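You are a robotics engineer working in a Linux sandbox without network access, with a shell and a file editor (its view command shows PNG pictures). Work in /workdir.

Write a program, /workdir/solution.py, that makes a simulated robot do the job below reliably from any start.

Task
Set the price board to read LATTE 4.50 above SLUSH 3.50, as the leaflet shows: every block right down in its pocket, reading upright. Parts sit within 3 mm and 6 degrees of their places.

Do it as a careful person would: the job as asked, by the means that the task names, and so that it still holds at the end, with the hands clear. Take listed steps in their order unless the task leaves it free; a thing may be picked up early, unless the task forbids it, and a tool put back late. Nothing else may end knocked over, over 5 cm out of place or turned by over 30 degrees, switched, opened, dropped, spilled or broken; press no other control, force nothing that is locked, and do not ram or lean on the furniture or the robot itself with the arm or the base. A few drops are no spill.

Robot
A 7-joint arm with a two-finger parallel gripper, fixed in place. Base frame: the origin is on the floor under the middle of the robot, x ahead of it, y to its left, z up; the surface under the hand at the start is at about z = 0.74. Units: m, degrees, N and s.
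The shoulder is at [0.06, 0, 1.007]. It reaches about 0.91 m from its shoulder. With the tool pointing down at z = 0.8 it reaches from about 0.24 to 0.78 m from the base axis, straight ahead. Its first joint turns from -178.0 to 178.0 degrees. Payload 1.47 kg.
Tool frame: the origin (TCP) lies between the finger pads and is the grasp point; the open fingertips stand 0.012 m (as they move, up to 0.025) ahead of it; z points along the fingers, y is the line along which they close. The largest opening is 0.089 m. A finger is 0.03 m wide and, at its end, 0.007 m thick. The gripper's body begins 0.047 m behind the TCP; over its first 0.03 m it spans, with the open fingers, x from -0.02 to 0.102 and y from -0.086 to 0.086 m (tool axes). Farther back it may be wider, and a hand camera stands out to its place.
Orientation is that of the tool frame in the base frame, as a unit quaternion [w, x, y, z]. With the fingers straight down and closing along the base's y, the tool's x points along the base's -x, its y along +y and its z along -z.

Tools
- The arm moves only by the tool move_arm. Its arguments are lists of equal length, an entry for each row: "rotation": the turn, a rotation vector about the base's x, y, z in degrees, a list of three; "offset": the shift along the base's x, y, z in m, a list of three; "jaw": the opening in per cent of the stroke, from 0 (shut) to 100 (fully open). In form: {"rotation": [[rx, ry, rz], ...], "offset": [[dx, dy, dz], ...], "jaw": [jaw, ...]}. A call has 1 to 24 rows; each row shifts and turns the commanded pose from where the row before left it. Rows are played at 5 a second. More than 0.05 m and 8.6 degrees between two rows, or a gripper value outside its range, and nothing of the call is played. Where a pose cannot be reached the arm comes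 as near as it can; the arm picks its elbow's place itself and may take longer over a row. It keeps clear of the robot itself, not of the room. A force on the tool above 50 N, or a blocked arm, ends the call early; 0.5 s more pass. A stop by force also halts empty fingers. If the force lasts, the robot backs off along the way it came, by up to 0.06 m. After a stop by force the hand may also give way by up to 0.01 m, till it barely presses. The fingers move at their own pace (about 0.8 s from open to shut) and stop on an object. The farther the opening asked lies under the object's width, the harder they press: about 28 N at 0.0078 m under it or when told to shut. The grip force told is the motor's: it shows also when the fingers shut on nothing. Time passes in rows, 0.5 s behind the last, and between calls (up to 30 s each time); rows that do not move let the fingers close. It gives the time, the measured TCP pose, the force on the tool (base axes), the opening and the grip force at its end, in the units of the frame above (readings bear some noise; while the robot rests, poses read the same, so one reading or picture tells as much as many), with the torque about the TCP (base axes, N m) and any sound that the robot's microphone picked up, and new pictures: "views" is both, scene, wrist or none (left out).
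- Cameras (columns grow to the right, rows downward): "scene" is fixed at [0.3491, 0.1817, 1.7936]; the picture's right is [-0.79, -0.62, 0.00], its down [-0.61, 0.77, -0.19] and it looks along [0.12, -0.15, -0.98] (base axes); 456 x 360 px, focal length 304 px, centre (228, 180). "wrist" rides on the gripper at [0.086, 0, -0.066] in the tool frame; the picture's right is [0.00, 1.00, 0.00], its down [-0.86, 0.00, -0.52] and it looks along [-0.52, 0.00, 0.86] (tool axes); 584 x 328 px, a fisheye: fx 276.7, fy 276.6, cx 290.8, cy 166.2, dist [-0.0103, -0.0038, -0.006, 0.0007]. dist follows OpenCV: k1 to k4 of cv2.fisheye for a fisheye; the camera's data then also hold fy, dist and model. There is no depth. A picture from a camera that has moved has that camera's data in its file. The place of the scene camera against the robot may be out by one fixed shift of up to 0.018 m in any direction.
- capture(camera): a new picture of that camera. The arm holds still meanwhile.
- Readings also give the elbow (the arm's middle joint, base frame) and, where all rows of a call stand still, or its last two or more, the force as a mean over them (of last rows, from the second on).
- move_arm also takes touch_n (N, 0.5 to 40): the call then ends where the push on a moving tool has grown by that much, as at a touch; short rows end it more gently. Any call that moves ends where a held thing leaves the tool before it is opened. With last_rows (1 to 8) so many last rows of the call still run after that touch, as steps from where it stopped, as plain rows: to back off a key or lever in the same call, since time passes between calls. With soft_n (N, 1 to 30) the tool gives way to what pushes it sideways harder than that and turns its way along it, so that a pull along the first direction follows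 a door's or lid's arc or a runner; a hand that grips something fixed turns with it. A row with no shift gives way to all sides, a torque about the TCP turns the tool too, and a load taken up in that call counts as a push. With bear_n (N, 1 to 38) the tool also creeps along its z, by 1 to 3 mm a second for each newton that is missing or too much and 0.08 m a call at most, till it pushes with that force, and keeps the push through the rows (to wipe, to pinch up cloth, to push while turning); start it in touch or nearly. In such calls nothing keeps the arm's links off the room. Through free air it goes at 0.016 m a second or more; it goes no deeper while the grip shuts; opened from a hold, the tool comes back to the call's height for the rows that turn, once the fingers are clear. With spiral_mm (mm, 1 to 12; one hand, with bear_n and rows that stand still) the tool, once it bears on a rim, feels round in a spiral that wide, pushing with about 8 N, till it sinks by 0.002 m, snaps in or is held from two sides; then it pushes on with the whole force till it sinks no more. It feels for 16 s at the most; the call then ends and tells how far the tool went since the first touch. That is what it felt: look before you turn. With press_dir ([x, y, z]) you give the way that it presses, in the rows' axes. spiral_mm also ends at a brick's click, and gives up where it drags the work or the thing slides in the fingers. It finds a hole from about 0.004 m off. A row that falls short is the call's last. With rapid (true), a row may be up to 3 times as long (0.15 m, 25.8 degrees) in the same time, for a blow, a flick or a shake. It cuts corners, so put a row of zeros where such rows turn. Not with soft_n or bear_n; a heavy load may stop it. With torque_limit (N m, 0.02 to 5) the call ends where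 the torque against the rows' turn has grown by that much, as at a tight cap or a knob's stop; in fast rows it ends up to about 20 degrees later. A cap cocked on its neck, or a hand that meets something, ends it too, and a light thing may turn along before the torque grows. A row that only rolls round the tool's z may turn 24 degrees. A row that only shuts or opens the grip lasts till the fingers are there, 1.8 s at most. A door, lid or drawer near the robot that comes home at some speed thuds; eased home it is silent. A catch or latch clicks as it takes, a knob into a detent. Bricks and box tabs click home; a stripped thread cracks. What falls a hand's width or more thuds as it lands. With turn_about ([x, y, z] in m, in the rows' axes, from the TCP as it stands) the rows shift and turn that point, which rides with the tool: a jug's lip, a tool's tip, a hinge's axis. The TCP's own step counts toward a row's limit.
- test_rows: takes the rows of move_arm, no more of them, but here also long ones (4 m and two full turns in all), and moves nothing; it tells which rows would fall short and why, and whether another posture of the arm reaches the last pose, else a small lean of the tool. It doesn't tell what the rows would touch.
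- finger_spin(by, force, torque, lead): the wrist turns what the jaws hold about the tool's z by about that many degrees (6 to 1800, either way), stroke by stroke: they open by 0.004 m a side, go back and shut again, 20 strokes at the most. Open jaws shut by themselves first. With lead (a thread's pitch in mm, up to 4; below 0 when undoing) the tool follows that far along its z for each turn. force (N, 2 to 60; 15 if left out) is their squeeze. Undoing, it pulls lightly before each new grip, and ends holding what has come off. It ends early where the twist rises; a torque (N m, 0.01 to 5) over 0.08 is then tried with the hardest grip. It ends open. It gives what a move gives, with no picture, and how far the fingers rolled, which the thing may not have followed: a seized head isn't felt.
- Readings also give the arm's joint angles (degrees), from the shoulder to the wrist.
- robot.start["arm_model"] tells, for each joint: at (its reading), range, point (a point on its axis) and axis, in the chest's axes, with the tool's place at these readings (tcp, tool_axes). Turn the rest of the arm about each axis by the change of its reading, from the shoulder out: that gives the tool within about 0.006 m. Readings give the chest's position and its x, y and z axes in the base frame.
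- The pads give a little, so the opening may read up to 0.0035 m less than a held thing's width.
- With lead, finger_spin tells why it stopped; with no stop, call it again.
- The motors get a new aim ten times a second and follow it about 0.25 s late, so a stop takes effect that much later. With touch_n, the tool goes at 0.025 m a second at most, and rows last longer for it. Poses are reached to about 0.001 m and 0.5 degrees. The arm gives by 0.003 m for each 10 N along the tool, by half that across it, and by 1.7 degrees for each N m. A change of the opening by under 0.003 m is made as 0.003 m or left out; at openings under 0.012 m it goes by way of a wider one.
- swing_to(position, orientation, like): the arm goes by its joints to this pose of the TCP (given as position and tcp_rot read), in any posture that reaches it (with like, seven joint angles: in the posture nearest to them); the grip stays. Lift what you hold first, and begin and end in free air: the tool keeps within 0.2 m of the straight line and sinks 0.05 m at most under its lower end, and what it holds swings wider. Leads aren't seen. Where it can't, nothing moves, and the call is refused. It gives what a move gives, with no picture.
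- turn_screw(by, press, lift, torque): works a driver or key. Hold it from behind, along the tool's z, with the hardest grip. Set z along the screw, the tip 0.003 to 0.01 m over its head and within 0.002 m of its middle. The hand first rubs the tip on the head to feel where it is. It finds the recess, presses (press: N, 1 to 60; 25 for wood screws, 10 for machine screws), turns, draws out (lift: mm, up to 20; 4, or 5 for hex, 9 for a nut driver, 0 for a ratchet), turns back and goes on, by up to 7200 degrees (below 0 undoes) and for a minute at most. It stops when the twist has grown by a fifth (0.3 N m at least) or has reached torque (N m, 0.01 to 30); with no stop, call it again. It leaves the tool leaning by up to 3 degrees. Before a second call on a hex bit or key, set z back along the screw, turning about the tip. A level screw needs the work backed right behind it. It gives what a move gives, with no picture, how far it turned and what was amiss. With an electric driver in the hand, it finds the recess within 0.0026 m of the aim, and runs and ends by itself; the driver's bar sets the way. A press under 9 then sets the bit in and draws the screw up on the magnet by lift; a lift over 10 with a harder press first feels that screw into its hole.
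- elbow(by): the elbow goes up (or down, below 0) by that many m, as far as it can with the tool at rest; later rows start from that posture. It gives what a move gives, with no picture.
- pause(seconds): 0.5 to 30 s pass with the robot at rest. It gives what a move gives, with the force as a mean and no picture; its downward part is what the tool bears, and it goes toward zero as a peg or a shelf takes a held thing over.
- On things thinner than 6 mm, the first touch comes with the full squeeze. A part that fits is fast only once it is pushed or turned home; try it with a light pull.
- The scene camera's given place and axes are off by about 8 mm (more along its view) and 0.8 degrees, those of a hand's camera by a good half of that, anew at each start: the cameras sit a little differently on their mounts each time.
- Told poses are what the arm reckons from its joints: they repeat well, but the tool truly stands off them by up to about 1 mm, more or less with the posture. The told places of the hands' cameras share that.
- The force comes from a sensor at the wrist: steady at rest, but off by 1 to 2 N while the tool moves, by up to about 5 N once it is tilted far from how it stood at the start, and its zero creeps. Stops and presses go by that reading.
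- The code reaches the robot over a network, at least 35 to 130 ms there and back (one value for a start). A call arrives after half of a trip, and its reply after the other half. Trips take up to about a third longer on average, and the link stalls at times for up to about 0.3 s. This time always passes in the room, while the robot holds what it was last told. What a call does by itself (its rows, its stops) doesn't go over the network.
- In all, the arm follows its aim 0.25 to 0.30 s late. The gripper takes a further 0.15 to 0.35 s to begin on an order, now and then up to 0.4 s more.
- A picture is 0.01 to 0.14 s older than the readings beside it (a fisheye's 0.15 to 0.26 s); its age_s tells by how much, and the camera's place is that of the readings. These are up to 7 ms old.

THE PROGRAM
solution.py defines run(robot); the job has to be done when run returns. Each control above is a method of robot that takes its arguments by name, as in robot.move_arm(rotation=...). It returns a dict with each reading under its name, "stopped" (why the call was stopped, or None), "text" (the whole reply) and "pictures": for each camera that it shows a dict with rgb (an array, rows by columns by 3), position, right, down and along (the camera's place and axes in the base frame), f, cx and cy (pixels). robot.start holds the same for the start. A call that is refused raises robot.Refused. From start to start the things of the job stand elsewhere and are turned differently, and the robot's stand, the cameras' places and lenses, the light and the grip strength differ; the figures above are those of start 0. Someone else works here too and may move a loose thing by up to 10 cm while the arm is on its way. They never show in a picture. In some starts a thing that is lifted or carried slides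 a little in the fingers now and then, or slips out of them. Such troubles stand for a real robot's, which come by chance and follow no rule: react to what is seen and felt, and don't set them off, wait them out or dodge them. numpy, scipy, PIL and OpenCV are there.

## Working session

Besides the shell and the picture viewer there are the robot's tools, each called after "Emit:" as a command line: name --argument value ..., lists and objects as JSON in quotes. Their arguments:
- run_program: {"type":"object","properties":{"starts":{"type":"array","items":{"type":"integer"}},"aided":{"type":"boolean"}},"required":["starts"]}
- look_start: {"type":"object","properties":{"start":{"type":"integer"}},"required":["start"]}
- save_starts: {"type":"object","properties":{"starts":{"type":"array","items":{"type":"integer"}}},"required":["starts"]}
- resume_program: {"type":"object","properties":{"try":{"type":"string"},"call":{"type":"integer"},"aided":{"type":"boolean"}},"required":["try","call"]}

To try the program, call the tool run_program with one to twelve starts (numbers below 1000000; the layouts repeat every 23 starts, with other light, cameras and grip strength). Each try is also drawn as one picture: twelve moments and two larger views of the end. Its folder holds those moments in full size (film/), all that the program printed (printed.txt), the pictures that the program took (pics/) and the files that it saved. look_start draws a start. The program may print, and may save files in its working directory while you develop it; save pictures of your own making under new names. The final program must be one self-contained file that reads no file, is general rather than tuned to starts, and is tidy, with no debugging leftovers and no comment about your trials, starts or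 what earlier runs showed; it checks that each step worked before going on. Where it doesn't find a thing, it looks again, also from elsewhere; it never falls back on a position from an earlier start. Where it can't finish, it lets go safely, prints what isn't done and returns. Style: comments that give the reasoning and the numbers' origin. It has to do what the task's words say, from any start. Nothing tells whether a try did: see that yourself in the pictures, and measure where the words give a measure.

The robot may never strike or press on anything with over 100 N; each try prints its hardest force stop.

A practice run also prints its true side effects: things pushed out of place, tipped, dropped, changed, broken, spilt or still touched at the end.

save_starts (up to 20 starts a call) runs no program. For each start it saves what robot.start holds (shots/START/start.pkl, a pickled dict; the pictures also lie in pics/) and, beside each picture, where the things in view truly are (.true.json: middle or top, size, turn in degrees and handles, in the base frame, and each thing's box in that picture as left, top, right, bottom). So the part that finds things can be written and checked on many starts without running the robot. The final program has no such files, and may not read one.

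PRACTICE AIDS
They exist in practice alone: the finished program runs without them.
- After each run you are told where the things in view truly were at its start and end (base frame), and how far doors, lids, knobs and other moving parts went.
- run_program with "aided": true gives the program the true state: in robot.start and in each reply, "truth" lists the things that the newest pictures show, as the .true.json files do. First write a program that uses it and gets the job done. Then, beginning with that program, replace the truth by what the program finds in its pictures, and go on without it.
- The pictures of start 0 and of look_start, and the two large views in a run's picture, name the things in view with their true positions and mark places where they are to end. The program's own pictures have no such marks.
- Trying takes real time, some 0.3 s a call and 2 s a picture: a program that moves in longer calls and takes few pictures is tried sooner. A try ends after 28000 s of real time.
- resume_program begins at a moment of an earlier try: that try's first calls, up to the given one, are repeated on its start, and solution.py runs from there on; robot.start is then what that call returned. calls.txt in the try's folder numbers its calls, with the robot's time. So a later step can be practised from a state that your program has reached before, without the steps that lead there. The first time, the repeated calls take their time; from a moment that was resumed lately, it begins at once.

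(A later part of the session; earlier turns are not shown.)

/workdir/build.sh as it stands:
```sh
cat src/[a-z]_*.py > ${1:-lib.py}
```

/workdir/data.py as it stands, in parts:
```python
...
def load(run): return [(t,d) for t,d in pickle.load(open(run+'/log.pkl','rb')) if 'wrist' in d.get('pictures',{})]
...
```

```bash
cd /workdir && sed -n 1080,1680p /tmp/final.py | cut -c1-170
```

```text
    overlap: float = OVERLAP    # less of it where the block lies between seated ones
    block: Block = None

    @property
    def size(self):
        return self.block.size[1 - self.quarter % 2]

    @property
    def opening(self):
        skew, other = np.radians(abs(self.skew)), self.block.size[self.quarter % 2]
        return round(self.size * np.cos(skew) + other * np.sin(skew) + 2 * self.gap, 3)

    @property
    def sets(self):
        """Only upright fingers on the block's head and foot have room between its neighbours."""
        return (self.block.flat and self.quarter % 2 == 0 and self.lean == self.skew == 0
                and abs(self.shift) < 5 * MM and self.overlap == OVERLAP)

    @property
    def rolls(self):
        return self.lean == ROLLING_LEAN

    @property
    def effort(self):
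        return (max(self.lean, 0) / 10 + abs(self.shift) / (3 * MM) + abs(self.skew) / 2
                + (self.gap < 6 * MM) + 4 * (self.overlap < OVERLAP))

    @property
    def tool(self):
        if self.rolls:
            # A fingertip's corners stand 13 mm ahead of and 7.5 mm over and under its middle;
            # they keep 3 mm off both the face that the block lies on and the one it will.
            tip_middle = [16 * MM - self.block.size[0] / 2, 0, max(10.5 * MM - self.block.size[2], -18 * MM)]
        else:
            # A leaning pad goes deeper, with its corner.
            corner = -self.overlap - min(self.lean, 20) / 20 * 5 * MM
            tip_middle = [self.shift + min(self.lean, 30) / 30 * 7 * MM, 0,
                          corner + FINGER_WIDTH / 2 * np.sin(np.radians(self.lean))]
        hand = hand_pose([0, 0, 0], 0, self.lean)
        hand = hand.shifted(tip_middle - hand([0, 0, tip_length(self.size)]))
        return self.block.pose @ Pose.level([0, 0, 0], 90 * self.quarter + self.skew) @ hand

    @property
    def hover(self):
        """Drawn back as far as it leans, so that the block shows in front of the fingers."""
        tool = self.tool
        return tool.shifted(HOVER * (UP - tool.R[:, 2] * [1, 1, 0]))

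    def in_hand(self):
        """The block in the tool's frame, once the fingers have turned it straight."""
        held = replace(self.block, pose=replace(self, skew=0).tool.inverse() @ self.block.pose)
        return held.rolled() if self.rolls else held


GRASPS = sorted([Grasp(lean=ROLLING_LEAN)] + [Grasp(*choice) for choice in product(
    range(4), (0, 10, 20, 30, 40, 50), np.array([0, 4, -4, 8, -8, 14, -14]) * MM, (0, 12, -12, 24, -24),
    (7 * MM, 3.5 * MM), (OVERLAP, 5 * MM))], key=lambda grasp: grasp.effort)


def grasp_room(scene, grasp):
    """The open hand's clearance on its way to the block; below 0 if it can't get there."""
    tool, hover = grasp.tool, grasp.hover
    if not (can_reach(tool) and can_reach(hover)):
        return -np.inf
    # The table and the board are well known, and the fingertips are meant to come close to them.
    poses = path([hover, tool.shifted(2 * MM * UP)], 0.008)
    return scene.room(poses, hand_points(grasp.opening), but=grasp.block)


def best_grasp(scene, block, limit=np.inf):
    """The grasp that costs least and that cost; None if there is none under limit.

    Besides its effort, a grasp costs for a stop on the table that it makes necessary, for want
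    of room, for each time that much the same grasp has failed, and a little for the wrist's twist.
    """
    best = None
    for grasp in GRASPS:
        if grasp.effort >= limit:
            break
        grasp = replace(grasp, block=block)
        cost = grasp.effort + (0 if grasp.sets or grasp.rolls else 10)
        if cost >= limit or (grasp.rolls and block.char != UNREAD):
            continue
        room = grasp_room(scene, grasp)
        if room > LEAST_ROOM:
            cost += max(0, GOOD_ROOM - room) / MM + abs(twist(grasp.tool)) / 1000
            cost += 6 * sum(is_near(grasp.tool, tool, 0.015, 25) for tool in scene.failed)
            if cost < limit:
                best, limit = grasp, cost
    return best, limit


def route(scene, start, end, points):
    """Stops on a free way to end: straight, else higher or nearer the robot than the leaflet."""
    def drawn_in(tool, rise):
        return Pose(tool.R, polar(min(radius(tool.p), 0.52), bearing(tool.p), tool.p[2] + rise))

    up = 0.03 * UP
    routes = [[end], [start.shifted(up), end.shifted(up), end],
              [drawn_in(start, 0.01), end], [drawn_in(end, 0.01), end],
              [start.shifted(up), drawn_in(start, 0.05), drawn_in(end, 0.05), end.shifted(up), end]]
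    wanted = min(8 * MM, scene.room([start, end], points) - 1 * MM)
    for stops in routes:
        poses = path([start, *stops], 0.015)
        if min(map(reach_to_spare, poses)) > 0 and scene.room(poses, points) > wanted:
            return stops
    raise Trouble("there is no free way")


def spare_place(scene, held, tool, width, taken):
    """The held block at the nearest free place on the table from which it can be set or rolled."""
    # Rolling is easiest on the wrist when it goes across the arm's direction.
    yaws = (90, -90) if held.char == UNREAD else np.array([0, -45, 45]) - held.pose.inverse().yaw
    # These keep 0.1 m and more inside the edges of the table.
    places = [Pose.level(polar(distance, angle, scene.table + held.size[2]), angle + yaw)
              for yaw, distance, angle in product(yaws, np.arange(0.36, 0.65, 0.04), range(-40, 45, 4))]

    def way(place):
        there = place @ held.pose.inverse()
        return np.linalg.norm(there.p - tool.p) + abs(twist(there) - twist(tool)) * MM

    for place in sorted(places, key=way):
        there, block = place @ held.pose.inverse(), replace(held, pose=place, flat=held.char != UNREAD)
        if (can_reach(there) and all(np.linalg.norm(place.p - p) > 0.08 for p in taken)
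                and scene.clearance(replace(block, size=(*block.size[:2], 0)).points()) > 0.015
                and scene.room([there.shifted(3 * MM * UP)], hand_points(round(width + 0.012, 3))) > GOOD_ROOM
                and best_grasp(scene, block, limit=0.6)[0]):
            return block
    raise Trouble("there is no free place for the block")


# ---------------------------------------------------------------------------- the job
SETTING_FORCE = 18              # N; at about 20 N the block slides in the fingers
PRESSING_FORCE = 36             # N; the task gives up to 35 N for a push fit
HOME = 1.5 * MM                 # half the task's tolerance; a block in the mouth stands 5 mm higher
MOST_STEPS, MOST_TROUBLES = 150, 25
# Where to aim a block, try by try, in the board's frame. The mouth has 1 mm of play each way.
NUDGES = np.array([(0, 0), (0, 0), (0.7, 0), (-0.7, 0), (0, 0.7), (0, -0.7)]) * MM


class Job:
    def __init__(self, robot):
        self.arm, self.scene = Arm(robot), Scene()
        self.is_ready = False

    def hand(self):
        """Points on all that moves with the tool."""
        points = hand_points(round(max(self.arm.width, self.arm.opening), 3))
        return np.vstack([points, self.arm.held.points()]) if self.arm.held else points

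    def is_free(self, tool, room=GOOD_ROOM):
        return can_reach(tool) and self.scene.room([tool], self.hand()) > room

    def move(self, target):
        self.arm.go(*route(self.scene, self.arm.tool, target, self.hand()))

    def rise(self, by):
        if by > 0:
            self.arm.go(self.arm.tool.shifted(by * UP))

    def stand_clear(self):
        """Over all that can lie on the table or the board; only there do the fingers open wide."""
        arm = self.arm
        with suppress(Trouble):                          # a wound arm may fall short
            self.rise(self.scene.table + 0.11 - arm.tool.p[2])
        if not arm.held:
            arm.opening = STROKE
        if arm.is_wound:
            arm.unwind()

    def look_from(self, tool):
        self.move(tool)
        return self.arm.look()

    def over_board(self, along=0.0, height=0.15):
        """A pose from which the camera looks straight down on the board."""
        return hand_pose(self.scene.board([along, -0.03, height]), self.scene.board.yaw + 90, 20)

    def track_board(self, view, hiding=()):
        scene = self.scene
        level = Pose.level([*scene.board.p[:2], scene.table + BOARD[2]], scene.board.yaw)
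        board = track_board(view, level, freedom(3 * MM, 1 * MM, 0.15, 1), scene.filled, [*hiding, *scene.loose])
        if board is None:
            raise Trouble("the board isn't where it was")
        scene.board = board

    # ---------------------------------------------------------------- getting to know it
    def survey_poses(self, aside):
        """Two arcs, whose pictures together cover all that the arm can reach."""
        arcs = ((0.42, 25, (45, 5, -35)), (0.58, 42, (-30, 5, 40)))
        return [hand_pose(polar(distance, angle + aside, self.scene.table + 0.23), angle + aside, lean)
                for distance, lean, bearings in arcs for angle in bearings]

    def survey(self):
        """Finds the board and the leaflet roughly; if it doesn't, it looks on from other places."""
        scene, views = self.scene, []
        for aside in (0, 15, -15):
            for tool in self.survey_poses(aside):
                self.arm.go(tool)
                views.append(self.arm.look())
            board = search_board(views, scene.table)
            leaflet = board and search_leaflet(views, board, scene.table)
            if leaflet:
                break
        if board is None:
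            raise Trouble("the board isn't in sight")
        scene.board, scene.leaflet = board, leaflet or scene.leaflet
        return views

    def feel_board(self):
        """Takes the heights from a touch with shut fingers between the two "$"."""
        arm, scene = self.arm, self.scene
        arm.opening = 0.0
        self.move(hand_pose(scene.board(DOLLARS.mean(0)) + (tip_length(0) + 0.025) * UP, 0))
        touched = arm.feel(arm.tool.shifted(-0.039 * UP))
        rise = arm.tool.p[2] - tip_length(0) - scene.board.p[2]
        self.rise(0.04)
        arm.opening = STROKE
        if not touched or abs(rise) > 0.012:
            raise Trouble("the board wasn't felt where it was seen")
        scene.board, scene.table = scene.board.shifted(rise * UP), scene.table + rise

    def calibrate_camera(self):
        """From five views of the board that differ in heading and lean, with some in reserve."""
        scene, views, boards = self.scene, [], []
        for heading, lean, height in ((0, 0, 0.1), (80, 0, 0.12), (0, 30, 0.12), (-80, 25, 0.09), (-80, 0, 0.12),
                                      (-40, 10, 0.1), (40, 20, 0.12), (70, 20, 0.09)):
            tool = hand_pose(scene.board.p + [-0.02, 0, height], heading, lean)
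            if len(views) < 5 and self.is_free(tool):
                view = self.look_from(tool)
                board = track_board(view, scene.board, freedom(6 * MM, 5 * MM, 0.6, 1))
                if board:
                    views.append(view)
                    boards.append(board)
        if len(views) < 4:
            raise Trouble("the board can't be made out from close by")
        mount, board, misfits = calibrate(views, boards, scene.table + BOARD[2])
        if misfits.max() > 6:                            # in standard errors of the arm
            raise Trouble("the views of the board don't agree")
        self.arm.mount, scene.board = mount, board

    def get_ready(self):
        arm, scene = self.arm, self.scene
        arm.unwind()
        views = self.survey()
        self.feel_board()
        self.calibrate_camera()
        for view in views:
            view.camera = view.told @ arm.mount
            scene.update_blocks(view, view.camera.p, 0.36)
        scene.leaflet = search_leaflet(views, scene.board, scene.table) or scene.leaflet
        self.is_ready = True
        if scene.is_any_missing():
            self.take_stock()

    # ------------------------------------------------------------- finding what is lost
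    def study(self, point):
        """Looks from all sides at what lies at that point, and takes it in if it is a block."""
        self.stand_clear()
        views, side = [], np.copysign(1, twist(self.arm.tool))
        for heading in bearing(point) + side * np.array([135, 45, -45, -135]):
            # 75 mm ahead of the fingers, a thing is in the middle of the picture.
            tools = [hand_pose(point, heading, lean) @ Pose.level([0, 0, -0.075]) for lean in (0, 20, 40)]
            tool = next((tool for tool in tools if self.is_free(tool, 0.01)), None)
            if tool:
                views.append(self.look_from(tool))
        block = self.scene.identify(views, point) if len(views) > 1 else None
        if block:
            self.scene.loose.append(block)
        return block

    def search(self, view):
        """Takes in the blocks that a picture shows, and studies wood that they don't account for."""
        scene = self.scene
        scene.update_blocks(view, view.camera.p, 0.36)
        studied = []
        while scene.is_any_missing():
            points = [point for point in scene.strays(view)
                      if all(np.linalg.norm(point - other) > 0.025 for other in studied)]
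            if not points:
                return
            studied.append(points[0])
            block = self.study(points[0])
            if block:
                self.press_if_placed(block)

    def press_if_placed(self, block):
        """A block may have fallen into the mouth of its own pocket, or have been left there."""
        scene = self.scene
        for index in set(range(len(TEXT))) - scene.filled:
            mouth = pocket_pose(scene.board, index, STANDS_PROUD + 3 * MM)
            ways = both_ways(block.char, block.pose)[:2 if block.char in SAME_UPSIDE_DOWN else 1]
            if TEXT[index] == block.char and any(is_near(mouth, pose, 5 * MM, 8) for _, pose in ways):
                scene.forget(block)
                self.arm.opening = Grasp(block=block).opening
                self.move(Grasp(block=scene.seated(index)).hover)
                if not self.see_home(index):
                    scene.loose.append(block)

    def take_stock(self):
        """Finds the board again, and looks from one place after another till no block is missing."""
        scene, lost_at = self.scene, self.arm.tool.p
        self.stand_clear()
        view = self.look_from(self.over_board())
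        try:
            self.track_board(view)
        except Trouble:
            self.survey()
            view = self.look_from(self.over_board())
            self.track_board(view)
        self.search(view)
        here = hand_pose(polar(min(radius(lost_at), 0.6), bearing(lost_at), scene.table + 0.15), bearing(lost_at), 20)
        for tool in [here, *self.survey_poses(0), *self.survey_poses(15)]:
            if scene.is_any_missing() and self.is_free(tool):
                self.search(self.look_from(tool))
        # If one is still missing, a block that no pocket wants has been misread.
        for block in scene.loose:
            if scene.is_any_missing() and block.flat and not scene.lacking()[block.char]:
                scene.forget(block)
                self.study(block.pose.p)

    # -------------------------------------------------------------------- taking a block
    def choose(self):
        """The easiest grasp of any block; a fallen one goes first, since it may be in the way."""
        scene = self.scene
        for blocks in ([block for block in scene.loose if not block.flat],
                       [block for block in scene.loose if block.flat and scene.free_pockets(block.char)]):
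            choice, limit = None, np.inf
            for block in blocks:
                grasp, limit = best_grasp(scene, block, limit)
                choice = grasp or choice
            if choice:
                return choice
        raise Trouble("no block is in sight and reach")

    def look_at(self, grasp):
        """The block, as it shows from over the grasp."""
        scene, block = self.scene, grasp.block
        self.arm.opening = grasp.opening
        view = self.look_from(grasp.hover)
        scene.forget(block)
        scene.update_blocks(view, block.pose.p, 0.15)
        for other in scene.loose:
            if other.flat and np.linalg.norm(other.pose.p - block.pose.p) < 0.015:
                return other
        # One that isn't flat, or is in glare or deep shade, is known again by its outline.
        if view.sample(scene.unknown_wood(view), block.points()).mean() <= 0:
            self.search(view)
            raise Trouble(f"the block {block.char} doesn't lie as it did")
        scene.loose.append(block)
        return block

    def approach(self, grasp):
        """Plans the grasp anew from a close look, and goes over it. None if the block has to wait."""
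        arm, scene = self.arm, self.scene
        for _ in range(2):
            block = self.look_at(grasp)
            grasp, _ = best_grasp(scene, block)
            if grasp is None or (block.flat and not scene.free_pockets(block.char)):
                return None
            if is_near(arm.tool, grasp.hover, 0.025, 17):
                break
        if not is_near(arm.tool, grasp.hover, 4 * MM, 3) or arm.opening != grasp.opening:
            arm.opening = grasp.opening
            self.move(grasp.hover)
        return grasp

    def take(self, grasp):
        arm, block = self.arm, grasp.block
        self.scene.forget(block)
        if arm.feel(grasp.tool):
            raise Trouble("the fingers met something")
        unloaded = arm.force[2]
        arm.grip(grasp.size - SQUEEZE)
        if abs(arm.width - grasp.size) > 3.5 * MM:       # the pads give by up to that much
            arm.grip(grasp.opening)
            raise Trouble(f"the fingers didn't get the block {block.char}")
        arm.held = grasp.in_hand()
        if not block.flat:
            self.work_loose(unloaded)
        self.rise(HOVER)

    def work_loose(self, unloaded):
        """A block askew in a pocket can stick so fast that it lifts the board; twisting frees it.

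        A block weighs 0.1 N and the board 6 N.
        """
        arm, start = self.arm, self.arm.tool
        for swing in (0, 7, -7, 10, -10, 0):
            arm.play(path([arm.tool, Pose(turn("z", swing) @ start.R, start.p + 7 * MM * UP)]), still=3)
            if arm.force[2] > unloaded - 2.0:
                return
        arm.feel(start)
        arm.release()
        raise Trouble("the block is stuck in the board")

    def put_aside(self):
        """Sets the held block down on the table, to be taken again by a better grasp."""
        arm, scene, taken = self.arm, self.scene, []
        for _ in range(4):
            block = spare_place(scene, arm.held, arm.tool, arm.width, taken)
            tool = block.pose @ arm.held.pose.inverse()
            view = self.look_from(tool.shifted(HOVER * UP))
            # Something may have been moved there: the table has to show all round the place.
            around = block.pose(grid(*[np.linspace(-0.025, 0.025, 11)] * 2, [-block.size[2]]))
            hidden = view.covered([replace(arm.held, pose=arm.tool @ arm.held.pose).corners(6 * MM)])
            if (view.sample(view.warmth(), around)[view.shows(around, view.clear & ~hidden)] > 0.25).sum() < 6:
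                break
            taken.append(block.pose.p)
        else:
            raise Trouble("there is no bare place for the block")
        if not arm.feel(tool.shifted(4 * MM * UP), tool.shifted(-0.012 * UP)):
            raise Trouble("the table wasn't felt")
        arm.release()
        self.rise(HOVER)
        if block.flat:
            scene.loose.append(replace(block, distance=np.inf))
        elif not self.study(block.pose.p):
            raise Trouble("the block isn't where it was put")

    # ------------------------------------------------------------------- setting a block
    def sight(self, resting):
        """Measures the board and the held block, which may have slid, in one picture.

        A picture leaves the block's distance open by 1 to 2 mm. Resting on the board,
        its height is known, and with that its place to about 0.3 mm.
        """
        view, held = self.arm.look(), self.arm.held
        last = view.tool @ held.pose
        self.track_board(view, [replace(held, pose=last)])
        if resting:
            last = last.shifted((self.scene.board.p[2] + BLOCK[2] - last.p[2]) * UP)
        way = last.R[:, 0] if resting else last.R[:, 2]
        guess = max((last.shifted(slide * MM * way) for slide in range(-8, 9)),
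                    key=lambda pose: likeness(view, held.char, pose))
        fit = fit_block(view, held.char, guess, freedom(1 * MM, (0.05 if resting else 0.7) * MM, 1, 0.5),
                        (5, 3, 2, 2), aloft=True)
        if fit.share < 0.6:
            held.char = UNREAD
            raise Trouble("the block can't be made out in the fingers")
        held.pose = view.tool.inverse() @ fit.pose
        # It has to stand out past the fingertips by more than the mouth is deep.
        if held.pose(-BLOCK[2] * UP)[2] < tip_length(BLOCK[1]) + 3 * MM:
            raise Trouble(f"the block {held.char} has slid up in the fingers")

    def set_block(self):
        arm, scene = self.arm, self.scene
        index = scene.free_pockets(arm.held.char)[0]

        def over_pocket(gap, aside=(0, 0)):
            block = pocket_pose(scene.board, index, BLOCK[2] + gap) @ Pose.level([*aside, 0])
            return block @ arm.held.pose.inverse()

        def gap():
            return (arm.tool.p - over_pocket(0).p)[2]

        # The block is first rested on the board's top, to measure it: on the margin, where it
        # can't tip into the pocket, or else on the strip between the rows.
        outwards = np.array([0, np.sign(POCKETS[index, 1])])
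        rest = 0.024 * outwards if self.is_free(over_pocket(0.025, 0.024 * outwards)) else -8 * MM * outwards
        self.move(over_pocket(0.025, rest))
        self.sight(resting=False)
        for nudge in NUDGES:
            if not arm.feel(over_pocket(5 * MM, rest), over_pocket(-6 * MM, rest)) or gap() > 5 * MM:
                raise Trouble("the block didn't come to rest on the board")
            self.sight(resting=True)
            arm.go(arm.tool.shifted(3 * MM * UP), over_pocket(3 * MM, nudge), within=0.35 * MM)
            arm.feel(over_pocket(2 * MM, nudge), over_pocket(-6 * MM, nudge))
            if gap() < -0.6 * MM:                        # the mouth is 1.4 mm deep
                break
            arm.go(over_pocket(6 * MM, nudge), over_pocket(6 * MM, rest))
        else:
            raise Trouble("the block doesn't find its pocket")
        arm.push(SETTING_FORCE)
        arm.release()
        self.rise(HOVER)
        if not (self.see_home(index) or self.study(pocket_pose(scene.board, index).p)):
            raise Trouble(f"the block {TEXT[index]} isn't at its pocket")

    def off_seat(self, view, index):
        """The pose of the block at a pocket against the one it is to have; None if it isn't there."""
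        seat = pocket_pose(self.scene.board, index)
        block = read_block(view, [(TEXT[index], seat.shifted(2 * MM * UP))], freedom(2 * MM, 4 * MM, 3, 2))
        return block and seat.inverse() @ block.pose

    def see_home(self, index):
        """Presses the block under the hand, if it stands in that pocket, and tells whether it is home.

        Even one that looks home is pressed: the pads leave it up to 2 degrees aslant.
        """
        scene = self.scene
        for presses in range(3):
            view = self.arm.look()
            self.track_board(view, [replace(scene.seated(index), pose=pocket_pose(scene.board, index, 0.014))])
            off = self.off_seat(view, index)
            if off is None or np.linalg.norm(off.p[:2]) > 2.5 * MM or off.tilt > 6:
                return False
            if presses > 0 and off.p[2] < HOME:
                scene.filled.add(index)
                return True
            if presses < 2:
                self.press(index)
        return False

    def press(self, index):
        arm, tips = self.arm, 0.012                      # a smaller opening goes by way of a wider one
        opening, hover = arm.opening, arm.tool
        arm.opening = tips
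        top = pocket_pose(self.scene.board, index, BLOCK[2]).p
        arm.go(hand_pose(top + (tip_length(tips) + 4 * MM) * UP, arm.tool.yaw))
        if arm.feel(arm.tool.shifted(-0.013 * UP)):
            arm.push(PRESSING_FORCE)
        arm.opening = opening
        arm.go(hover)

    # ------------------------------------------------------------------------ the whole
    def step(self):
        if self.arm.is_wound:
            self.stand_clear()
        grasp = self.choose()
        try:
            grasp = self.approach(grasp)
            if grasp is None:
                return
            self.take(grasp)
        except Trouble:
            self.scene.failed.append(grasp.tool)
            raise
        if grasp.sets:
            self.set_block()
        else:
            self.put_aside()

    def inspect(self):
        """A last look at each half of the board."""
        self.stand_clear()
        for side in (-1, 1):
            view = self.look_from(self.over_board(side * BOARD[0] / 4, 0.09))
            self.track_board(view)
            for index in np.flatnonzero(np.sign(POCKETS[:, 0] + 0.02) == side):
                off = self.off_seat(view, index)
                if off is None or not is_near(off, Pose.level([0, 0, 0]), 3.5 * MM, 6):
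                    self.scene.filled.discard(index)
        if self.scene.lacking():
            raise Trouble("not all blocks are home")

    def recover(self):
        self.stand_clear()
        if self.arm.held:
            self.put_aside()
        if self.is_ready:
            self.take_stock()

    def work(self):
        """Tells whether the board was seen to be complete."""
        troubles, is_troubled = 0, False
        for _ in range(MOST_STEPS):
            try:
                if is_troubled:
                    self.recover()
                    is_troubled = False
                elif not self.is_ready:
                    self.get_ready()
                elif self.scene.lacking():
                    self.step()
                else:
                    self.inspect()
                    return True
            except Trouble as trouble:
                print(f"Looking again: {trouble}.")
                troubles, is_troubled = troubles + 1, True
                if troubles == MOST_TROUBLES:
                    break
        return False

    def withdraw(self):
        """Sets down what is still in the fingers, on whatever is under it, and stands clear."""
        arm = self.arm
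        with suppress(Trouble):
            if arm.held:
                arm.feel(arm.tool.shifted((self.scene.table - arm.tool.p[2]) * UP))
                arm.release()
        with suppress(Trouble):
            self.stand_clear()
            arm.unwind()


def run(robot):
    job = Job(robot)
    is_done = job.work()
    job.withdraw()
    if is_done:
        print("Done: the board reads LATTE 4.50 above SLUSH 3.50.")
    else:
        lacking = [f"{char} in row {index // len(COLUMNS) + 1}"
                   for index, char in enumerate(TEXT) if index not in job.scene.filled]
        print("Not done:", ", ".join(lacking) or "the last look at the board")
```

```bash
cd /workdir && ls shots | sort -n | tr '\n' ' '; echo; python3 - <<'E'
import json,glob,os
for s in sorted(map(int,os.listdir('shots'))):
    f=glob.glob(f'shots/{s}/**/*scene*.true.json',recursive=True)
    if not f: continue
    d=json.load(open(f[0]))
    if s==0: print(json.dumps(d)[:700])
E
python3 -m pyflakes /tmp/final.py 2>&1 | head; awk 'length>120' /tmp/final.py | wc -l; python3 - <<'E'
import ast,re
src=open('/tmp/final.py').read()
t=ast.parse(src)
names=set()
for n in ast.walk(t):
    if isinstance(n,(ast.FunctionDef,ast.ClassDef)): names.add(n.name)
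    if isinstance(n,ast.Name) and isinstance(n.ctx,ast.Store): names.add(n.id)
    if isinstance(n,ast.alias): names.add((n.asname or n.name))
for n in sorted(names):
    if len(re.findall(r'\b'+re.escape(n)+r'\b',src))<2: print('once:',n)
E
```

```text
0 1 2 3 4 5 6 7 8 9 10 11 12 13 14 15 16 17 18 19 20 21 22 
{"time_s": 0.0, "things": [{"name": "price board", "centre": [0.597, 0.089, 0.751], "size": [0.39, 0.16, 0.022], "yaw": -90.0, "tilt": 0, "foot_top_z": [0.74, 0.762], "box": [130, 121, 237, 236]}, {"name": "letter block", "centre": [0.747, 0.346, 0.749], "size": [0.028, 0.038, 0.018], "yaw": -116.0, "tilt": 0, "foot_top_z": [0.74, 0.758], "box": [97, 202, 110, 215]}, {"name": "letter block", "centre": [0.525, -0.15, 0.749], "size": [0.028, 0.038, 0.018], "yaw": -114.0, "tilt": 0, "foot_top_z": [0.74, 0.758], "box": [237, 131, 245, 145]}, {"name": "letter block", "centre": [0.728, -0.229, 0.749], "size": [0.028, 0.038, 0.018], "yaw": 143.0, "tilt": 0, "foot_top_z": [0.74, 0.758], "box": [207,
python3.13: No module named pyflakes
0
once: __call__
once: __matmul__
once: run
```

```bash
cd /workdir && rm -rf src_v3 && cp -r src src_v3 && sh build.sh solution.py && wc solution.py && python3 -c "import solution; print('ok')" && grep -n -i -E "truth|open\(|pickle|debug|trial" solution.py
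```

```text
 1676  9873 80833 solution.py
ok
```

Emit:
run_program --starts '[28,31,32,34,35]' --aided false

```text
start 28: the program ran to its end; ended at 716 s after 427 calls; force stops 0; side effects: none; picture: runs/023_start28/film.png
truly, at the start (base frame, m): price board middle [0.598, 0.129, 0.751], turned -87.0 degrees; letter block middle [0.717, 0.37, 0.749], turned -83.0 degrees; letter block middle [0.452, -0.085, 0.749], turned -47.0 degrees; letter block middle [0.716, -0.219, 0.749], turned 162.0 degrees; letter block middle [0.645, -0.2, 0.749], turned -65.0 degrees; letter block middle [0.653, 0.366, 0.749], turned -73.0 degrees; number block middle [0.606, -0.121, 0.749], turned -41.0 degrees; number block middle [0.728, 0.192, 0.749], turned -175.0 degrees; number block middle [0.72, 0.474, 0.749], turned -165.0 degrees; letter block middle [0.577, -0.185, 0.749], turned 175.0 degrees; letter block middle [0.641, 0.464, 0.749], turned -130.0 degrees; letter block middle [0.735, -0.004, 0.749], turned 23.0 degrees; letter block middle [0.461, 0.379, 0.749], turned -26.0 degrees; letter block middle [0.705, -0.138, 0.749], turned 162.0 degrees; number block middle [0.728, 0.254, 0.749], turned -101.0 degrees; number block middle [0.456, 0.257, 0.749], turned -117.0 degrees
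truly, at the end (base frame, m): price board middle [0.593, 0.128, 0.751], turned -87.0 degrees; letter block middle [0.562, 0.25, 0.764], turned -87.0 degrees; letter block middle [0.63, 0.253, 0.764], turned -87.0 degrees; letter block middle [0.632, 0.212, 0.764], turned -88.0 degrees; letter block middle [0.633, 0.171, 0.764], turned -88.0 degrees; letter block middle [0.635, 0.131, 0.764], turned -87.0 degrees; number block middle [0.639, 0.06, 0.764], turned -87.0 degrees; number block middle [0.573, 0.003, 0.764], turned -87.0 degrees; number block middle [0.575, -0.038, 0.764], turned -87.0 degrees; letter block middle [0.56, 0.291, 0.764], turned -88.0 degrees; letter block middle [0.628, 0.295, 0.764], turned -87.0 degrees; letter block middle [0.564, 0.209, 0.764], turned -87.0 degrees; letter block middle [0.566, 0.168, 0.764], turned -88.0 degrees; letter block middle [0.567, 0.127, 0.764], turned -87.0 degrees; number block middle [0.571, 0.056, 0.764], turned -87.0 degrees; number block middle [0.641, 0.007, 0.764], turned -87.0 degrees
Done: the board reads LATTE 4.50 above SLUSH 3.50.

start 31: the program ran to its end; ended at 664 s after 406 calls; force stops 0; side effects: none; picture: runs/023_start31/film.png
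truly, at the start (base frame, m): price board middle [0.575, 0.041, 0.751], turned -90.0 degrees; letter block middle [0.721, 0.295, 0.749], turned -67.0 degrees; letter block middle [0.429, -0.166, 0.749], turned -53.0 degrees; letter block middle [0.563, -0.347, 0.749], turned 155.0 degrees; letter block middle [0.489, -0.187, 0.749], turned -89.0 degrees; letter block middle [0.614, 0.287, 0.749], turned -78.0 degrees; number block middle [0.593, -0.248, 0.749], turned -49.0 degrees; number block middle [0.732, 0.063, 0.749], turned 167.0 degrees; number block middle [0.6, 0.422, 0.749], turned -172.0 degrees; letter block middle [0.525, -0.24, 0.749], turned -146.0 degrees; letter block middle [0.629, 0.361, 0.749], turned -135.0 degrees; letter block middle [0.706, -0.132, 0.749], turned 30.0 degrees; letter block middle [0.509, 0.399, 0.749], turned -55.0 degrees; letter block middle [0.713, -0.236, 0.749], turned -139.0 degrees; number block middle [0.706, 0.222, 0.749], turned 57.0 degrees; number block middle [0.557, 0.287, 0.749], turned -94.0 degrees
truly, at the end (base frame, m): price board middle [0.568, 0.041, 0.751], turned -89.0 degrees; letter block middle [0.54, 0.164, 0.764], turned -90.0 degrees; letter block middle [0.608, 0.165, 0.764], turned -90.0 degrees; letter block middle [0.609, 0.124, 0.764], turned -90.0 degrees; letter block middle [0.609, 0.083, 0.764], turned -90.0 degrees; letter block middle [0.61, 0.042, 0.764], turned -90.0 degrees; number block middle [0.611, -0.029, 0.764], turned -89.0 degrees; number block middle [0.543, -0.083, 0.764], turned -90.0 degrees; number block middle [0.612, -0.123, 0.764], turned -89.0 degrees; letter block middle [0.54, 0.205, 0.764], turned -90.0 degrees; letter block middle [0.608, 0.206, 0.764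], turned -90.0 degrees; letter block middle [0.541, 0.123, 0.764], turned -89.0 degrees; letter block middle [0.541, 0.082, 0.764], turned -89.0 degrees; letter block middle [0.542, 0.041, 0.764], turned -89.0 degrees; number block middle [0.543, -0.03, 0.764], turned -89.0 degrees; number block middle [0.611, -0.082, 0.764], turned -89.0 degrees
Done: the board reads LATTE 4.50 above SLUSH 3.50.

start 32: the program ran to its end; ended at 704 s after 433 calls; force stops 0; side effects: none; picture: runs/023_start32/film.png
truly, at the start (base frame, m): price board middle [0.515, 0.09, 0.751], turned -94.0 degrees; letter block middle [0.673, 0.342, 0.749], turned -81.0 degrees; letter block middle [0.49, -0.143, 0.749], turned -95.0 degrees; letter block middle [0.748, -0.245, 0.749], turned -169.0 degrees; letter block middle [0.568, -0.277, 0.749], turned -77.0 degrees; letter block middle [0.673, 0.287, 0.749], turned -73.0 degrees; number block middle [0.606, -0.176, 0.749], turned -103.0 degrees; number block middle [0.64, 0.183, 0.749], turned -177.0 degrees; number block middle [0.757, 0.357, 0.749], turned -158.0 degrees; letter block middle [0.461, -0.237, 0.749], turned 164.0 degrees; letter block middle [0.577, 0.445, 0.749], turned -99.0 degrees; letter block middle [0.684, -0.061, 0.749], turned 14.0 degrees; letter block middle [0.375, 0.406, 0.749], turned -45.0 degrees; letter block middle [0.697, -0.15, 0.749], turned 163.0 degrees; number block middle [0.705, 0.236, 0.749], turned -85.0 degrees; number block middle [0.555, 0.363, 0.749], turned -167.0 degrees
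truly, at the end (base frame, m): price board middle [0.512, 0.09, 0.751], turned -94.0 degrees; letter block middle [0.495, 0.215, 0.764], turned -95.0 degrees; letter block middle [0.563, 0.21, 0.764], turned -95.0 degrees; letter block middle [0.557, 0.128, 0.764], turned -94.0 degrees; letter block middle [0.56, 0.169, 0.764], turned -95.0 degrees; letter block middle [0.554, 0.087, 0.764], turned -95.0 degrees; number block middle [0.548, 0.016, 0.764], turned -95.0 degrees; number block middle [0.544, -0.037, 0.764], turned -95.0 degrees; number block middle [0.474, -0.073, 0.764], turned -95.0 degrees; letter block middle [0.498, 0.256, 0.764], turned -95.0 degrees; letter block middle [0.566, 0.251, 0.764], turned -95.0 degrees; letter block middle [0.492, 0.174, 0.764], turned -95.0 degrees; letter block middle [0.489, 0.133, 0.764], turned -95.0 degrees; letter block middle [0.486, 0.092, 0.764], turned -95.0 degrees; number block middle [0.481, 0.021, 0.764], turned -94.0 degrees; number block middle [0.477, -0.032, 0.764], turned -94.0 degrees
Looking again: the block E doesn't lie as it did.
Done: the board reads LATTE 4.50 above SLUSH 3.50.

start 34: the program ran to its end; ended at 697 s after 409 calls; force stops 0; side effects: none; picture: runs/023_start34/film.png
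truly, at the start (base frame, m): price board middle [0.574, 0.06, 0.751], turned -90.0 degrees; letter block middle [0.701, 0.285, 0.749], turned -109.0 degrees; letter block middle [0.455, -0.167, 0.749], turned -94.0 degrees; letter block middle [0.713, -0.3, 0.749], turned 163.0 degrees; letter block middle [0.616, -0.317, 0.749], turned -83.0 degrees; letter block middle [0.63, 0.295, 0.749], turned -81.0 degrees; number block middle [0.569, -0.211, 0.749], turned -48.0 degrees; number block middle [0.706, 0.082, 0.749], turned 176.0 degrees; number block middle [0.729, 0.384, 0.749], turned -172.0 degrees; letter block middle [0.445, -0.272, 0.749], turned 162.0 degrees; letter block middle [0.524, 0.407, 0.749], turned -71.0 degrees; letter block middle [0.723, -0.087, 0.749], turned 15.0 degrees; letter block middle [0.382, 0.321, 0.749], turned 47.0 degrees; letter block middle [0.64, -0.194, 0.749], turned -178.0 degrees; number block middle [0.7, 0.174, 0.749], turned -105.0 degrees; number block middle [0.509, 0.328, 0.749], turned -122.0 degrees
truly, at the end (base frame, m): price board middle [0.568, 0.059, 0.751], turned -89.0 degrees; letter block middle [0.608, 0.224, 0.764], turned -89.0 degrees; letter block middle [0.609, 0.183, 0.764], turned -89.0 degrees; letter block middle [0.61, 0.101, 0.764], turned -89.0 degrees; letter block middle [0.61, 0.142, 0.764], turned -89.0 degrees; letter block middle [0.611, 0.06, 0.764], turned -89.0 degrees; number block middle [0.611, -0.011, 0.764], turned -89.0 degrees; number block middle [0.544, -0.065, 0.764], turned -89.0 degrees; number block middle [0.545, -0.106, 0.764], turned -89.0 degrees; letter block middle [0.542, 0.1, 0.764], turned -89.0 degrees; letter block middle [0.541, 0.183, 0.764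], turned -89.0 degrees; letter block middle [0.542, 0.141, 0.764], turned -89.0 degrees; letter block middle [0.54, 0.223, 0.764], turned -89.0 degrees; letter block middle [0.543, 0.059, 0.764], turned -89.0 degrees; number block middle [0.544, -0.012, 0.764], turned -89.0 degrees; number block middle [0.612, -0.064, 0.764], turned -89.0 degrees
Done: the board reads LATTE 4.50 above SLUSH 3.50.

start 35: the program ran to its end; ended at 751 s after 450 calls; force stops 0; side effects: none; picture: runs/023_start35/film.png
truly, at the start (base frame, m): price board middle [0.528, 0.095, 0.751], turned -84.0 degrees; letter block middle [0.704, 0.322, 0.749], turned -65.0 degrees; letter block middle [0.463, -0.148, 0.749], turned -62.0 degrees; letter block middle [0.661, -0.275, 0.749], turned -165.0 degrees; letter block middle [0.591, -0.203, 0.749], turned -92.0 degrees; letter block middle [0.591, 0.337, 0.749], turned -91.0 degrees; number block middle [0.598, -0.15, 0.749], turned -104.0 degrees; number block middle [0.693, 0.101, 0.749], turned 180.0 degrees; number block middle [0.66, 0.437, 0.749], turned 155.0 degrees; letter block middle [0.471, -0.254, 0.749], turned 161.0 degrees; letter block middle [0.578, 0.391, 0.749], turned -118.0 degrees; letter block middle [0.709, -0.04, 0.749], turned 4.0 degrees; letter block middle [0.466, 0.442, 0.749], turned -81.0 degrees; letter block middle [0.703, -0.176, 0.749], turned -175.0 degrees; number block middle [0.702, 0.227, 0.749], turned 176.0 degrees; number block middle [0.49, 0.375, 0.749], turned -124.0 degrees
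truly, at the end (base frame, m): price board middle [0.526, 0.095, 0.751], turned -84.0 degrees; letter block middle [0.487, 0.215, 0.764], turned -84.0 degrees; letter block middle [0.555, 0.223, 0.764], turned -84.0 degrees; letter block middle [0.559, 0.182, 0.764], turned -84.0 degrees; letter block middle [0.564, 0.141, 0.764], turned -84.0 degrees; letter block middle [0.568, 0.101, 0.764], turned -84.0 degrees; number block middle [0.576, 0.03, 0.764], turned -84.0 degrees; number block middle [0.515, -0.03, 0.764], turned -84.0 degrees; number block middle [0.519, -0.071, 0.764], turned 97.0 degrees; letter block middle [0.482, 0.256, 0.764], turned -84.0 degrees; letter block middle [0.55, 0.264, 0.764], turned -84.0 degrees; letter block middle [0.492, 0.174, 0.764], turned -84.0 degrees; letter block middle [0.496, 0.134, 0.764], turned -84.0 degrees; letter block middle [0.501, 0.093, 0.764], turned -84.0 degrees; number block middle [0.509, 0.022, 0.764], turned -83.0 degrees; number block middle [0.582, -0.023, 0.764], turned -84.0 degrees
Looking again: the fingers didn't get the block S.
Done: the board reads LATTE 4.50 above SLUSH 3.50.
```

View /workdir/runs/023_start35/film.png

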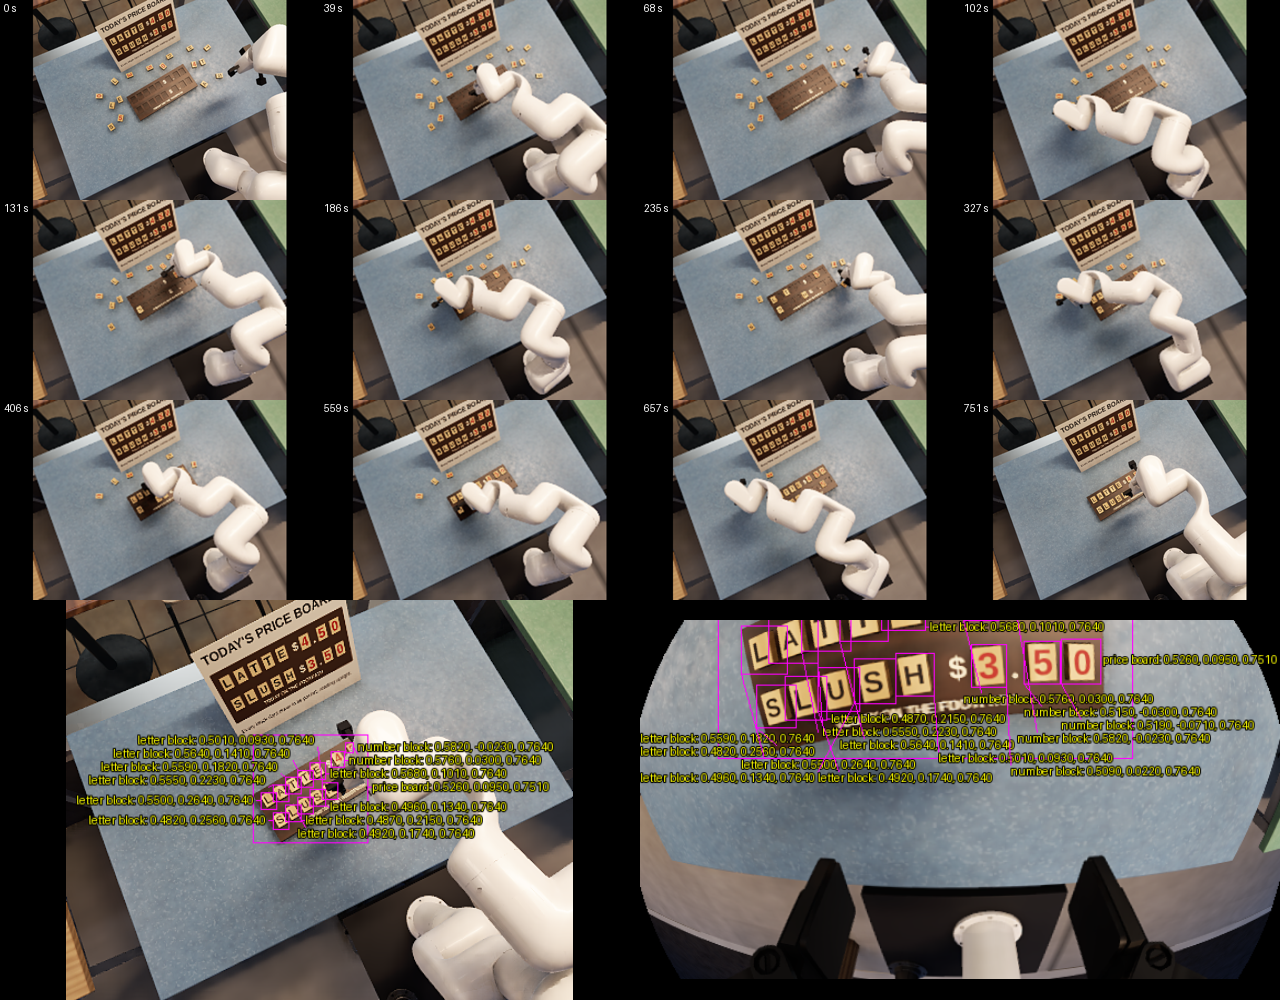

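```bash
cd /workdir && cat data.py && cat mkdev.sh && cat devrun.py && cat logproxy.py && ls runs/023_start35 && ls runs/023_start35/pics | head -5 && ls runs/023_start35/pics | wc -l && head -c 900 runs/023_start35/calls.txt
```

```text
import pickle,glob,numpy as np,cv2,sys
from lib import *
I=Pose.level([0,0,0])
def mm(v, n=1): return ' '.join('%.*f' % (n, x * 1e3) for x in np.atleast_1d(v))
def pv(p): v = p.vector(); return '[%s|%s]' % (mm(v[:3], 2), ' '.join('%.1f' % x for x in np.degrees(v[3:])))
def tool_of(d):
    w,x,y,z=d['tcp_rot']; return Pose(Rotation.from_quat([x,y,z,w]).as_matrix(),np.array(d['position']))
def mk(d,mount=I): return View(d['pictures']['wrist'],tool_of(d),d['width'],mount)
def load(run): return [(t,d) for t,d in pickle.load(open(run+'/log.pkl','rb')) if 'wrist' in d.get('pictures',{})]
def rawlog(run): return pickle.load(open(glob.glob('runs/%s*'%run)[0]+'/log.pkl','rb'))
def pics(run,mount=I):
    "(call, tag, view) of each captured picture"
    out=[]
    for i,(tag,name,k,d) in enumerate(rawlog(run)):
        if 'position' in d: last=d
        if 'wrist' in d.get('pictures',{}) and i: out.append((i,tag,View(d['pictures']['wrist'],tool_of(last),last['width'],mount)))
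    return out
def save(n,im):
    if im.dtype!=np.uint8: im=(np.clip(im,0,1)*255).astype(np.uint8)
    cv2.imwrite('v/'+n+'.png',im[...,::-1] if im.ndim==3 else im)
def tile(ims,n):
    ims=list(ims)+[np.zeros_like(ims[0])]*(-len(ims)%n)
    return np.vstack([np.hstack(ims[i:i+n]) for i in range(0,len(ims),n)])
def draw(v,fits=(),k=2,gamma=.7):
    im=cv2.resize((v.rgb**gamma*255).astype(np.uint8),None,fx=k,fy=k,interpolation=cv2.INTER_CUBIC)
    cs,_=cv2.findContours(v.clear.astype(np.uint8),cv2.RETR_LIST,cv2.CHAIN_APPROX_NONE)
    cv2.drawContours(im,[c*k for c in cs],-1,(0,255,255),1)
    for f in fits:
        for p,m in zip(v.project(f.pose(f.edges.points)),f.matched):
            cv2.circle(im,tuple(np.round(((p+.5)*k-.5)*16).astype(int)),16,(0,255,0) if m else (255,0,255),-1,cv2.LINE_AA,4)
    return im
def evs(run): return pickle.load(open(glob.glob('runs/%s*'%run)[0]+'/ev.pkl','rb'))
def mount_of(run):
    E=evs(run)
    if E: return Pose.from_vector(E[0]['mount'])
    import re
    n=[float(x) for x in re.findall(r'-?\d+\.\d+',open(glob.glob('runs/%s*'%run)[0]+'/printed.txt').readline())[:6]]
    return Pose.from_vector([*np.array(n[:3])*1e-3,*np.radians(n[3:])])
def zoom(v,c,fits,k=4,r=(75,60)):
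    u=np.round(v.project(c)).astype(int); im=draw(v,fits,k=k,gamma=.8)
    im=np.pad(im,((600,600),(600,600),(0,0)))
    return im[600+(u[1]-r[1])*k:600+(u[1]+r[1])*k,600+(u[0]-r[0])*k:600+(u[0]+r[0])*k]
sh build.sh && cat lib.py logproxy.py devrun.py > solution.py && echo "DROP=${1:-0}; LEANS=${2:-[0]}; SEED=${3:-0}; MOST_TROUBLES=${4:-25}; MOST_STEPS=6*MOST_TROUBLES; $5" >> solution.py && python -c "import solution"
def mm(v, n=1): return ' '.join('%.*f' % (n, x * 1e3) for x in np.atleast_1d(v))
def pv(p): v = p.vector(); return '[%s|%s]' % (mm(v[:3], 2), ' '.join('%.1f' % x for x in np.degrees(v[3:])))
EV = []; FLIPS = 0; FROM = 0
_calibrate = calibrate
def calibrate(*a):
    r = _calibrate(*a); print('misfit %.1f' % r[2].max(), end=' '); return r
class DevJob(Job):
    def ev(self, kind, **k):
        EV.append(dict(kind=kind, call=len(LOG) - 1, board=self.scene.board.vector(), filled=sorted(self.scene.filled), mount=self.arm.mount.vector(), table=self.scene.table, **k))
    def snap(self):
        s = self.scene
        return dict(loose=[(b.char, b.pose.vector(), b.size, b.distance, b.flat) for b in s.loose], leaflet=s.leaflet and s.leaflet.vector())
    def get_ready(self):
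        self.rng = np.random.default_rng(SEED + int(abs(self.arm.tool.p).sum() * 1e4))
        super().get_ready(); s = self.scene; self.ev('ready', **self.snap())
        print('ready', len(LOG), len(s.loose), 'MISSING' if s.is_any_missing() else '', s.leaflet and mm(s.leaflet.p[:2], 0), end=' ')
    def take(self, g):
        self.ev('take', char=g.block.char, pose=g.block.pose.vector(), flat=g.block.flat)
        print('|%d %s' % (len(LOG), g.block.char) + ('' if g.sets else ' roll' if g.rolls else ' q%d l%d s%d k%d o%d' % (g.quarter, g.lean, g.shift * 1e3, g.skew, g.overlap * 1e3)), end=' ')
        super().take(g)
    def sight(self, resting):
        h0 = self.arm.held.pose; super().sight(resting); h = self.arm.held
        self.ev('sight', char=h.char, held=h.pose.vector(), h0=h0.vector(), resting=resting)
        d = (h0.inverse() @ h.pose).vector()
        if abs(d[:3]).max() > 3.5 * MM or abs(d[3:]).max() > .07: print('SLID', pv(h0.inverse() @ h.pose), end=' ')
        if resting: print('.', end='')
    def press(self, index):
        if EV[-2]['kind'] == 'seat': print('PP', end='')
        super().press(index)
    def see_home(self, index):
        ok = super().see_home(index)
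        self.ev('home' if ok else 'nothome', index=index); print('' if ok else 'NOTHOME', end=' ')
        return ok
    def off_seat(self, view, index):
        off = super().off_seat(view, index); self.ev('seat', index=index, off=off and off.vector()); return off
    def study(self, point):
        c = len(LOG); sn = self.snap(); b = super().study(point)
        self.ev('study', first=c, point=point, block=b and (b.char, b.pose.vector(), b.size, b.flat), **sn)
        T = [x for x in self.arm.robot.truth if 'block' in x['name']]
        mid = b.pose([0, 0, -b.size[2] / 2]) if b else point
        x = min(T, key=lambda x: np.linalg.norm(x['centre'] - mid), default=None)
        print('study%d(%s' % (c, b and '%s h%d t%d z%.0f' % (b.char, b.size[2] * 1e3, b.pose.tilt, mid[2] * 1e3)), x and 'true t%d err %s)' % (x['tilt'], mm(mid - x['centre'], 0)), end=' ')
        return b
    def work_loose(self, u):
        c = len(LOG)
        try: super().work_loose(u)
        finally:
            if len(LOG) > c + 1: print('WIGGLE', len(LOG) - c, end=' ')
    flips = 0
    def choose(self):
        g = super().choose(); s = self.scene
        if g.sets and self.flips < FLIPS and len(s.filled) >= 5 + 3 * self.flips:
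            self.flips += 1; print('FLIP', end=' ')
            self.take(self.approach(g)); self.arm.held.char = UNREAD; self.put_aside(); b = s.loose[-1]
            for n in range(1 + self.flips % 2):
                opts = [Grasp(lean=ROLLING_LEAN, block=replace(b, char=UNREAD, pose=b.pose @ Pose.level([0, 0, 0], 0 if n == 0 else a))) for a in (0, 180)]
                if n: opts = [o for o in opts if abs(wrap(o.tool.yaw - yaw)) < 60]
                r = opts[0]; yaw = r.tool.yaw; s.forget(b)
                self.arm.opening = r.opening; self.move(r.hover); self.take(r); self.put_aside(); b = s.loose[-1]; yaw = self.last_place
            s.forget(b); raise Trouble('FLIPPED')
        return g
    def study_yaw(self): return self.arm.tool.yaw
    def rise(self, by):
        if by == HOVER: self.last_place = self.arm.tool.yaw
        super().rise(by)
    def set_block(self):
        r, arm, s = self.rng, self.arm, self.scene
        if r.random() < DROP and len(s.filled) >= FROM:
            spot = s.board([r.uniform(-.2, .2), r.uniform(-.1, .1), 0]); spot[2] = s.table + 0.068
            lean = r.choice(LEANS); h = bearing(spot) + r.uniform(-1, 1) * (120 if lean < 30 else 40)
            t = hand_pose(spot + (lean > 0) * 0.01 * UP, h, lean); way = turn('z', r.uniform(0, 360))[:, 0] * r.choice([0.0, .015, .03])
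            if self.is_free(t.shifted(-2 * way)) and self.is_free(t.shifted(2 * way)):
                self.move(t.shifted(-2 * way)); arm.held = None; arm.opening = 0.06
                arm.play([t.shifted(k * way) for k in (-1, 0, 1, 2)], still=2)
                raise Trouble('DROP l%d' % lean)
        super().set_block()
_Job = Job; Job = DevJob; _run = run
def run(robot):
    try: _run(Proxy(robot))
    finally:
        pickle.dump(LOG, open('log.pkl', 'wb')); pickle.dump(EV, open('ev.pkl', 'wb'))

# ======================= development only
import pickle
LOG = []
class Proxy:
    def __init__(s, robot):
        s._r = robot; s.start = robot.start; s.Refused = robot.Refused; s.tag = ''; s.truth = []
        LOG.append(('start', 'start', {}, robot.start))
    def __getattr__(s, name):
        f = getattr(s._r, name)
        def call(**k):
            d = f(**k)
            import sys
            fr = sys._getframe(1); names = []
            while fr and len(names) < 6:
                names.append(fr.f_code.co_name); fr = fr.f_back
            LOG.append((s.tag + '/' + '<'.join(names), name, k, d))
            s.truth = d.get('truth') or s.truth
            s.last = d
            return d
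        return call
def mm(v, n=1): return ' '.join('%.*f' % (n, x * 1e3) for x in np.atleast_1d(v))
def pv(p): v = p.vector(); return '[%s|%s]' % (mm(v[:3], 2), ' '.join('%.1f' % x for x in np.degrees(v[3:])))
calls.txt
film
film.png
pics
printed.txt
solution.py
000_scene.json
000_scene.png
000_wrist.json
000_wrist.png
006_wrist.json
218
1 5.4 s move_arm
2 9.5 s swing_to
3 11.9 s move_arm
4 12.7 s move_arm
5 15.3 s move_arm
6 16.1 s move_arm
7 18.8 s move_arm
8 19.6 s move_arm
9 21.6 s move_arm
10 22.4 s move_arm
11 25.3 s move_arm
12 26.1 s move_arm
13 28.9 s move_arm
14 29.7 s move_arm
15 33.5 s move_arm
16 35.5 s move_arm
17 36.9 s move_arm
18 38.5 s move_arm
19 39.3 s move_arm
20 42.5 s move_arm
21 43.4 s move_arm
22 46.8 s move_arm
23 47.6 s move_arm
24 50.9 s move_arm
25 51.7 s move_arm
26 53.6 s move_arm
27 54.4 s move_arm
28 61.6 s move_arm
29 65.4 s swing_to
30 68.3 s move_arm
31 69.1 s move_arm
32 71.5 s move_arm
33 72.9 s move_arm
34 74.3 s move_arm
35 78.6 s move_arm
36 79.4 s move_arm
37 81.9 s move_arm
38 82.7 s move_arm
39 84.2 s move_arm
40 85.4 s move_arm
41 87.1 s move_arm
42 88.4 s move_arm
43 89.6 s move_arm
44 91.0 s move_arm
45 91.8 s move_arm
46 93.1 s move_arm
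47 94.4 s move_arm
48 96.4 s move_arm
```

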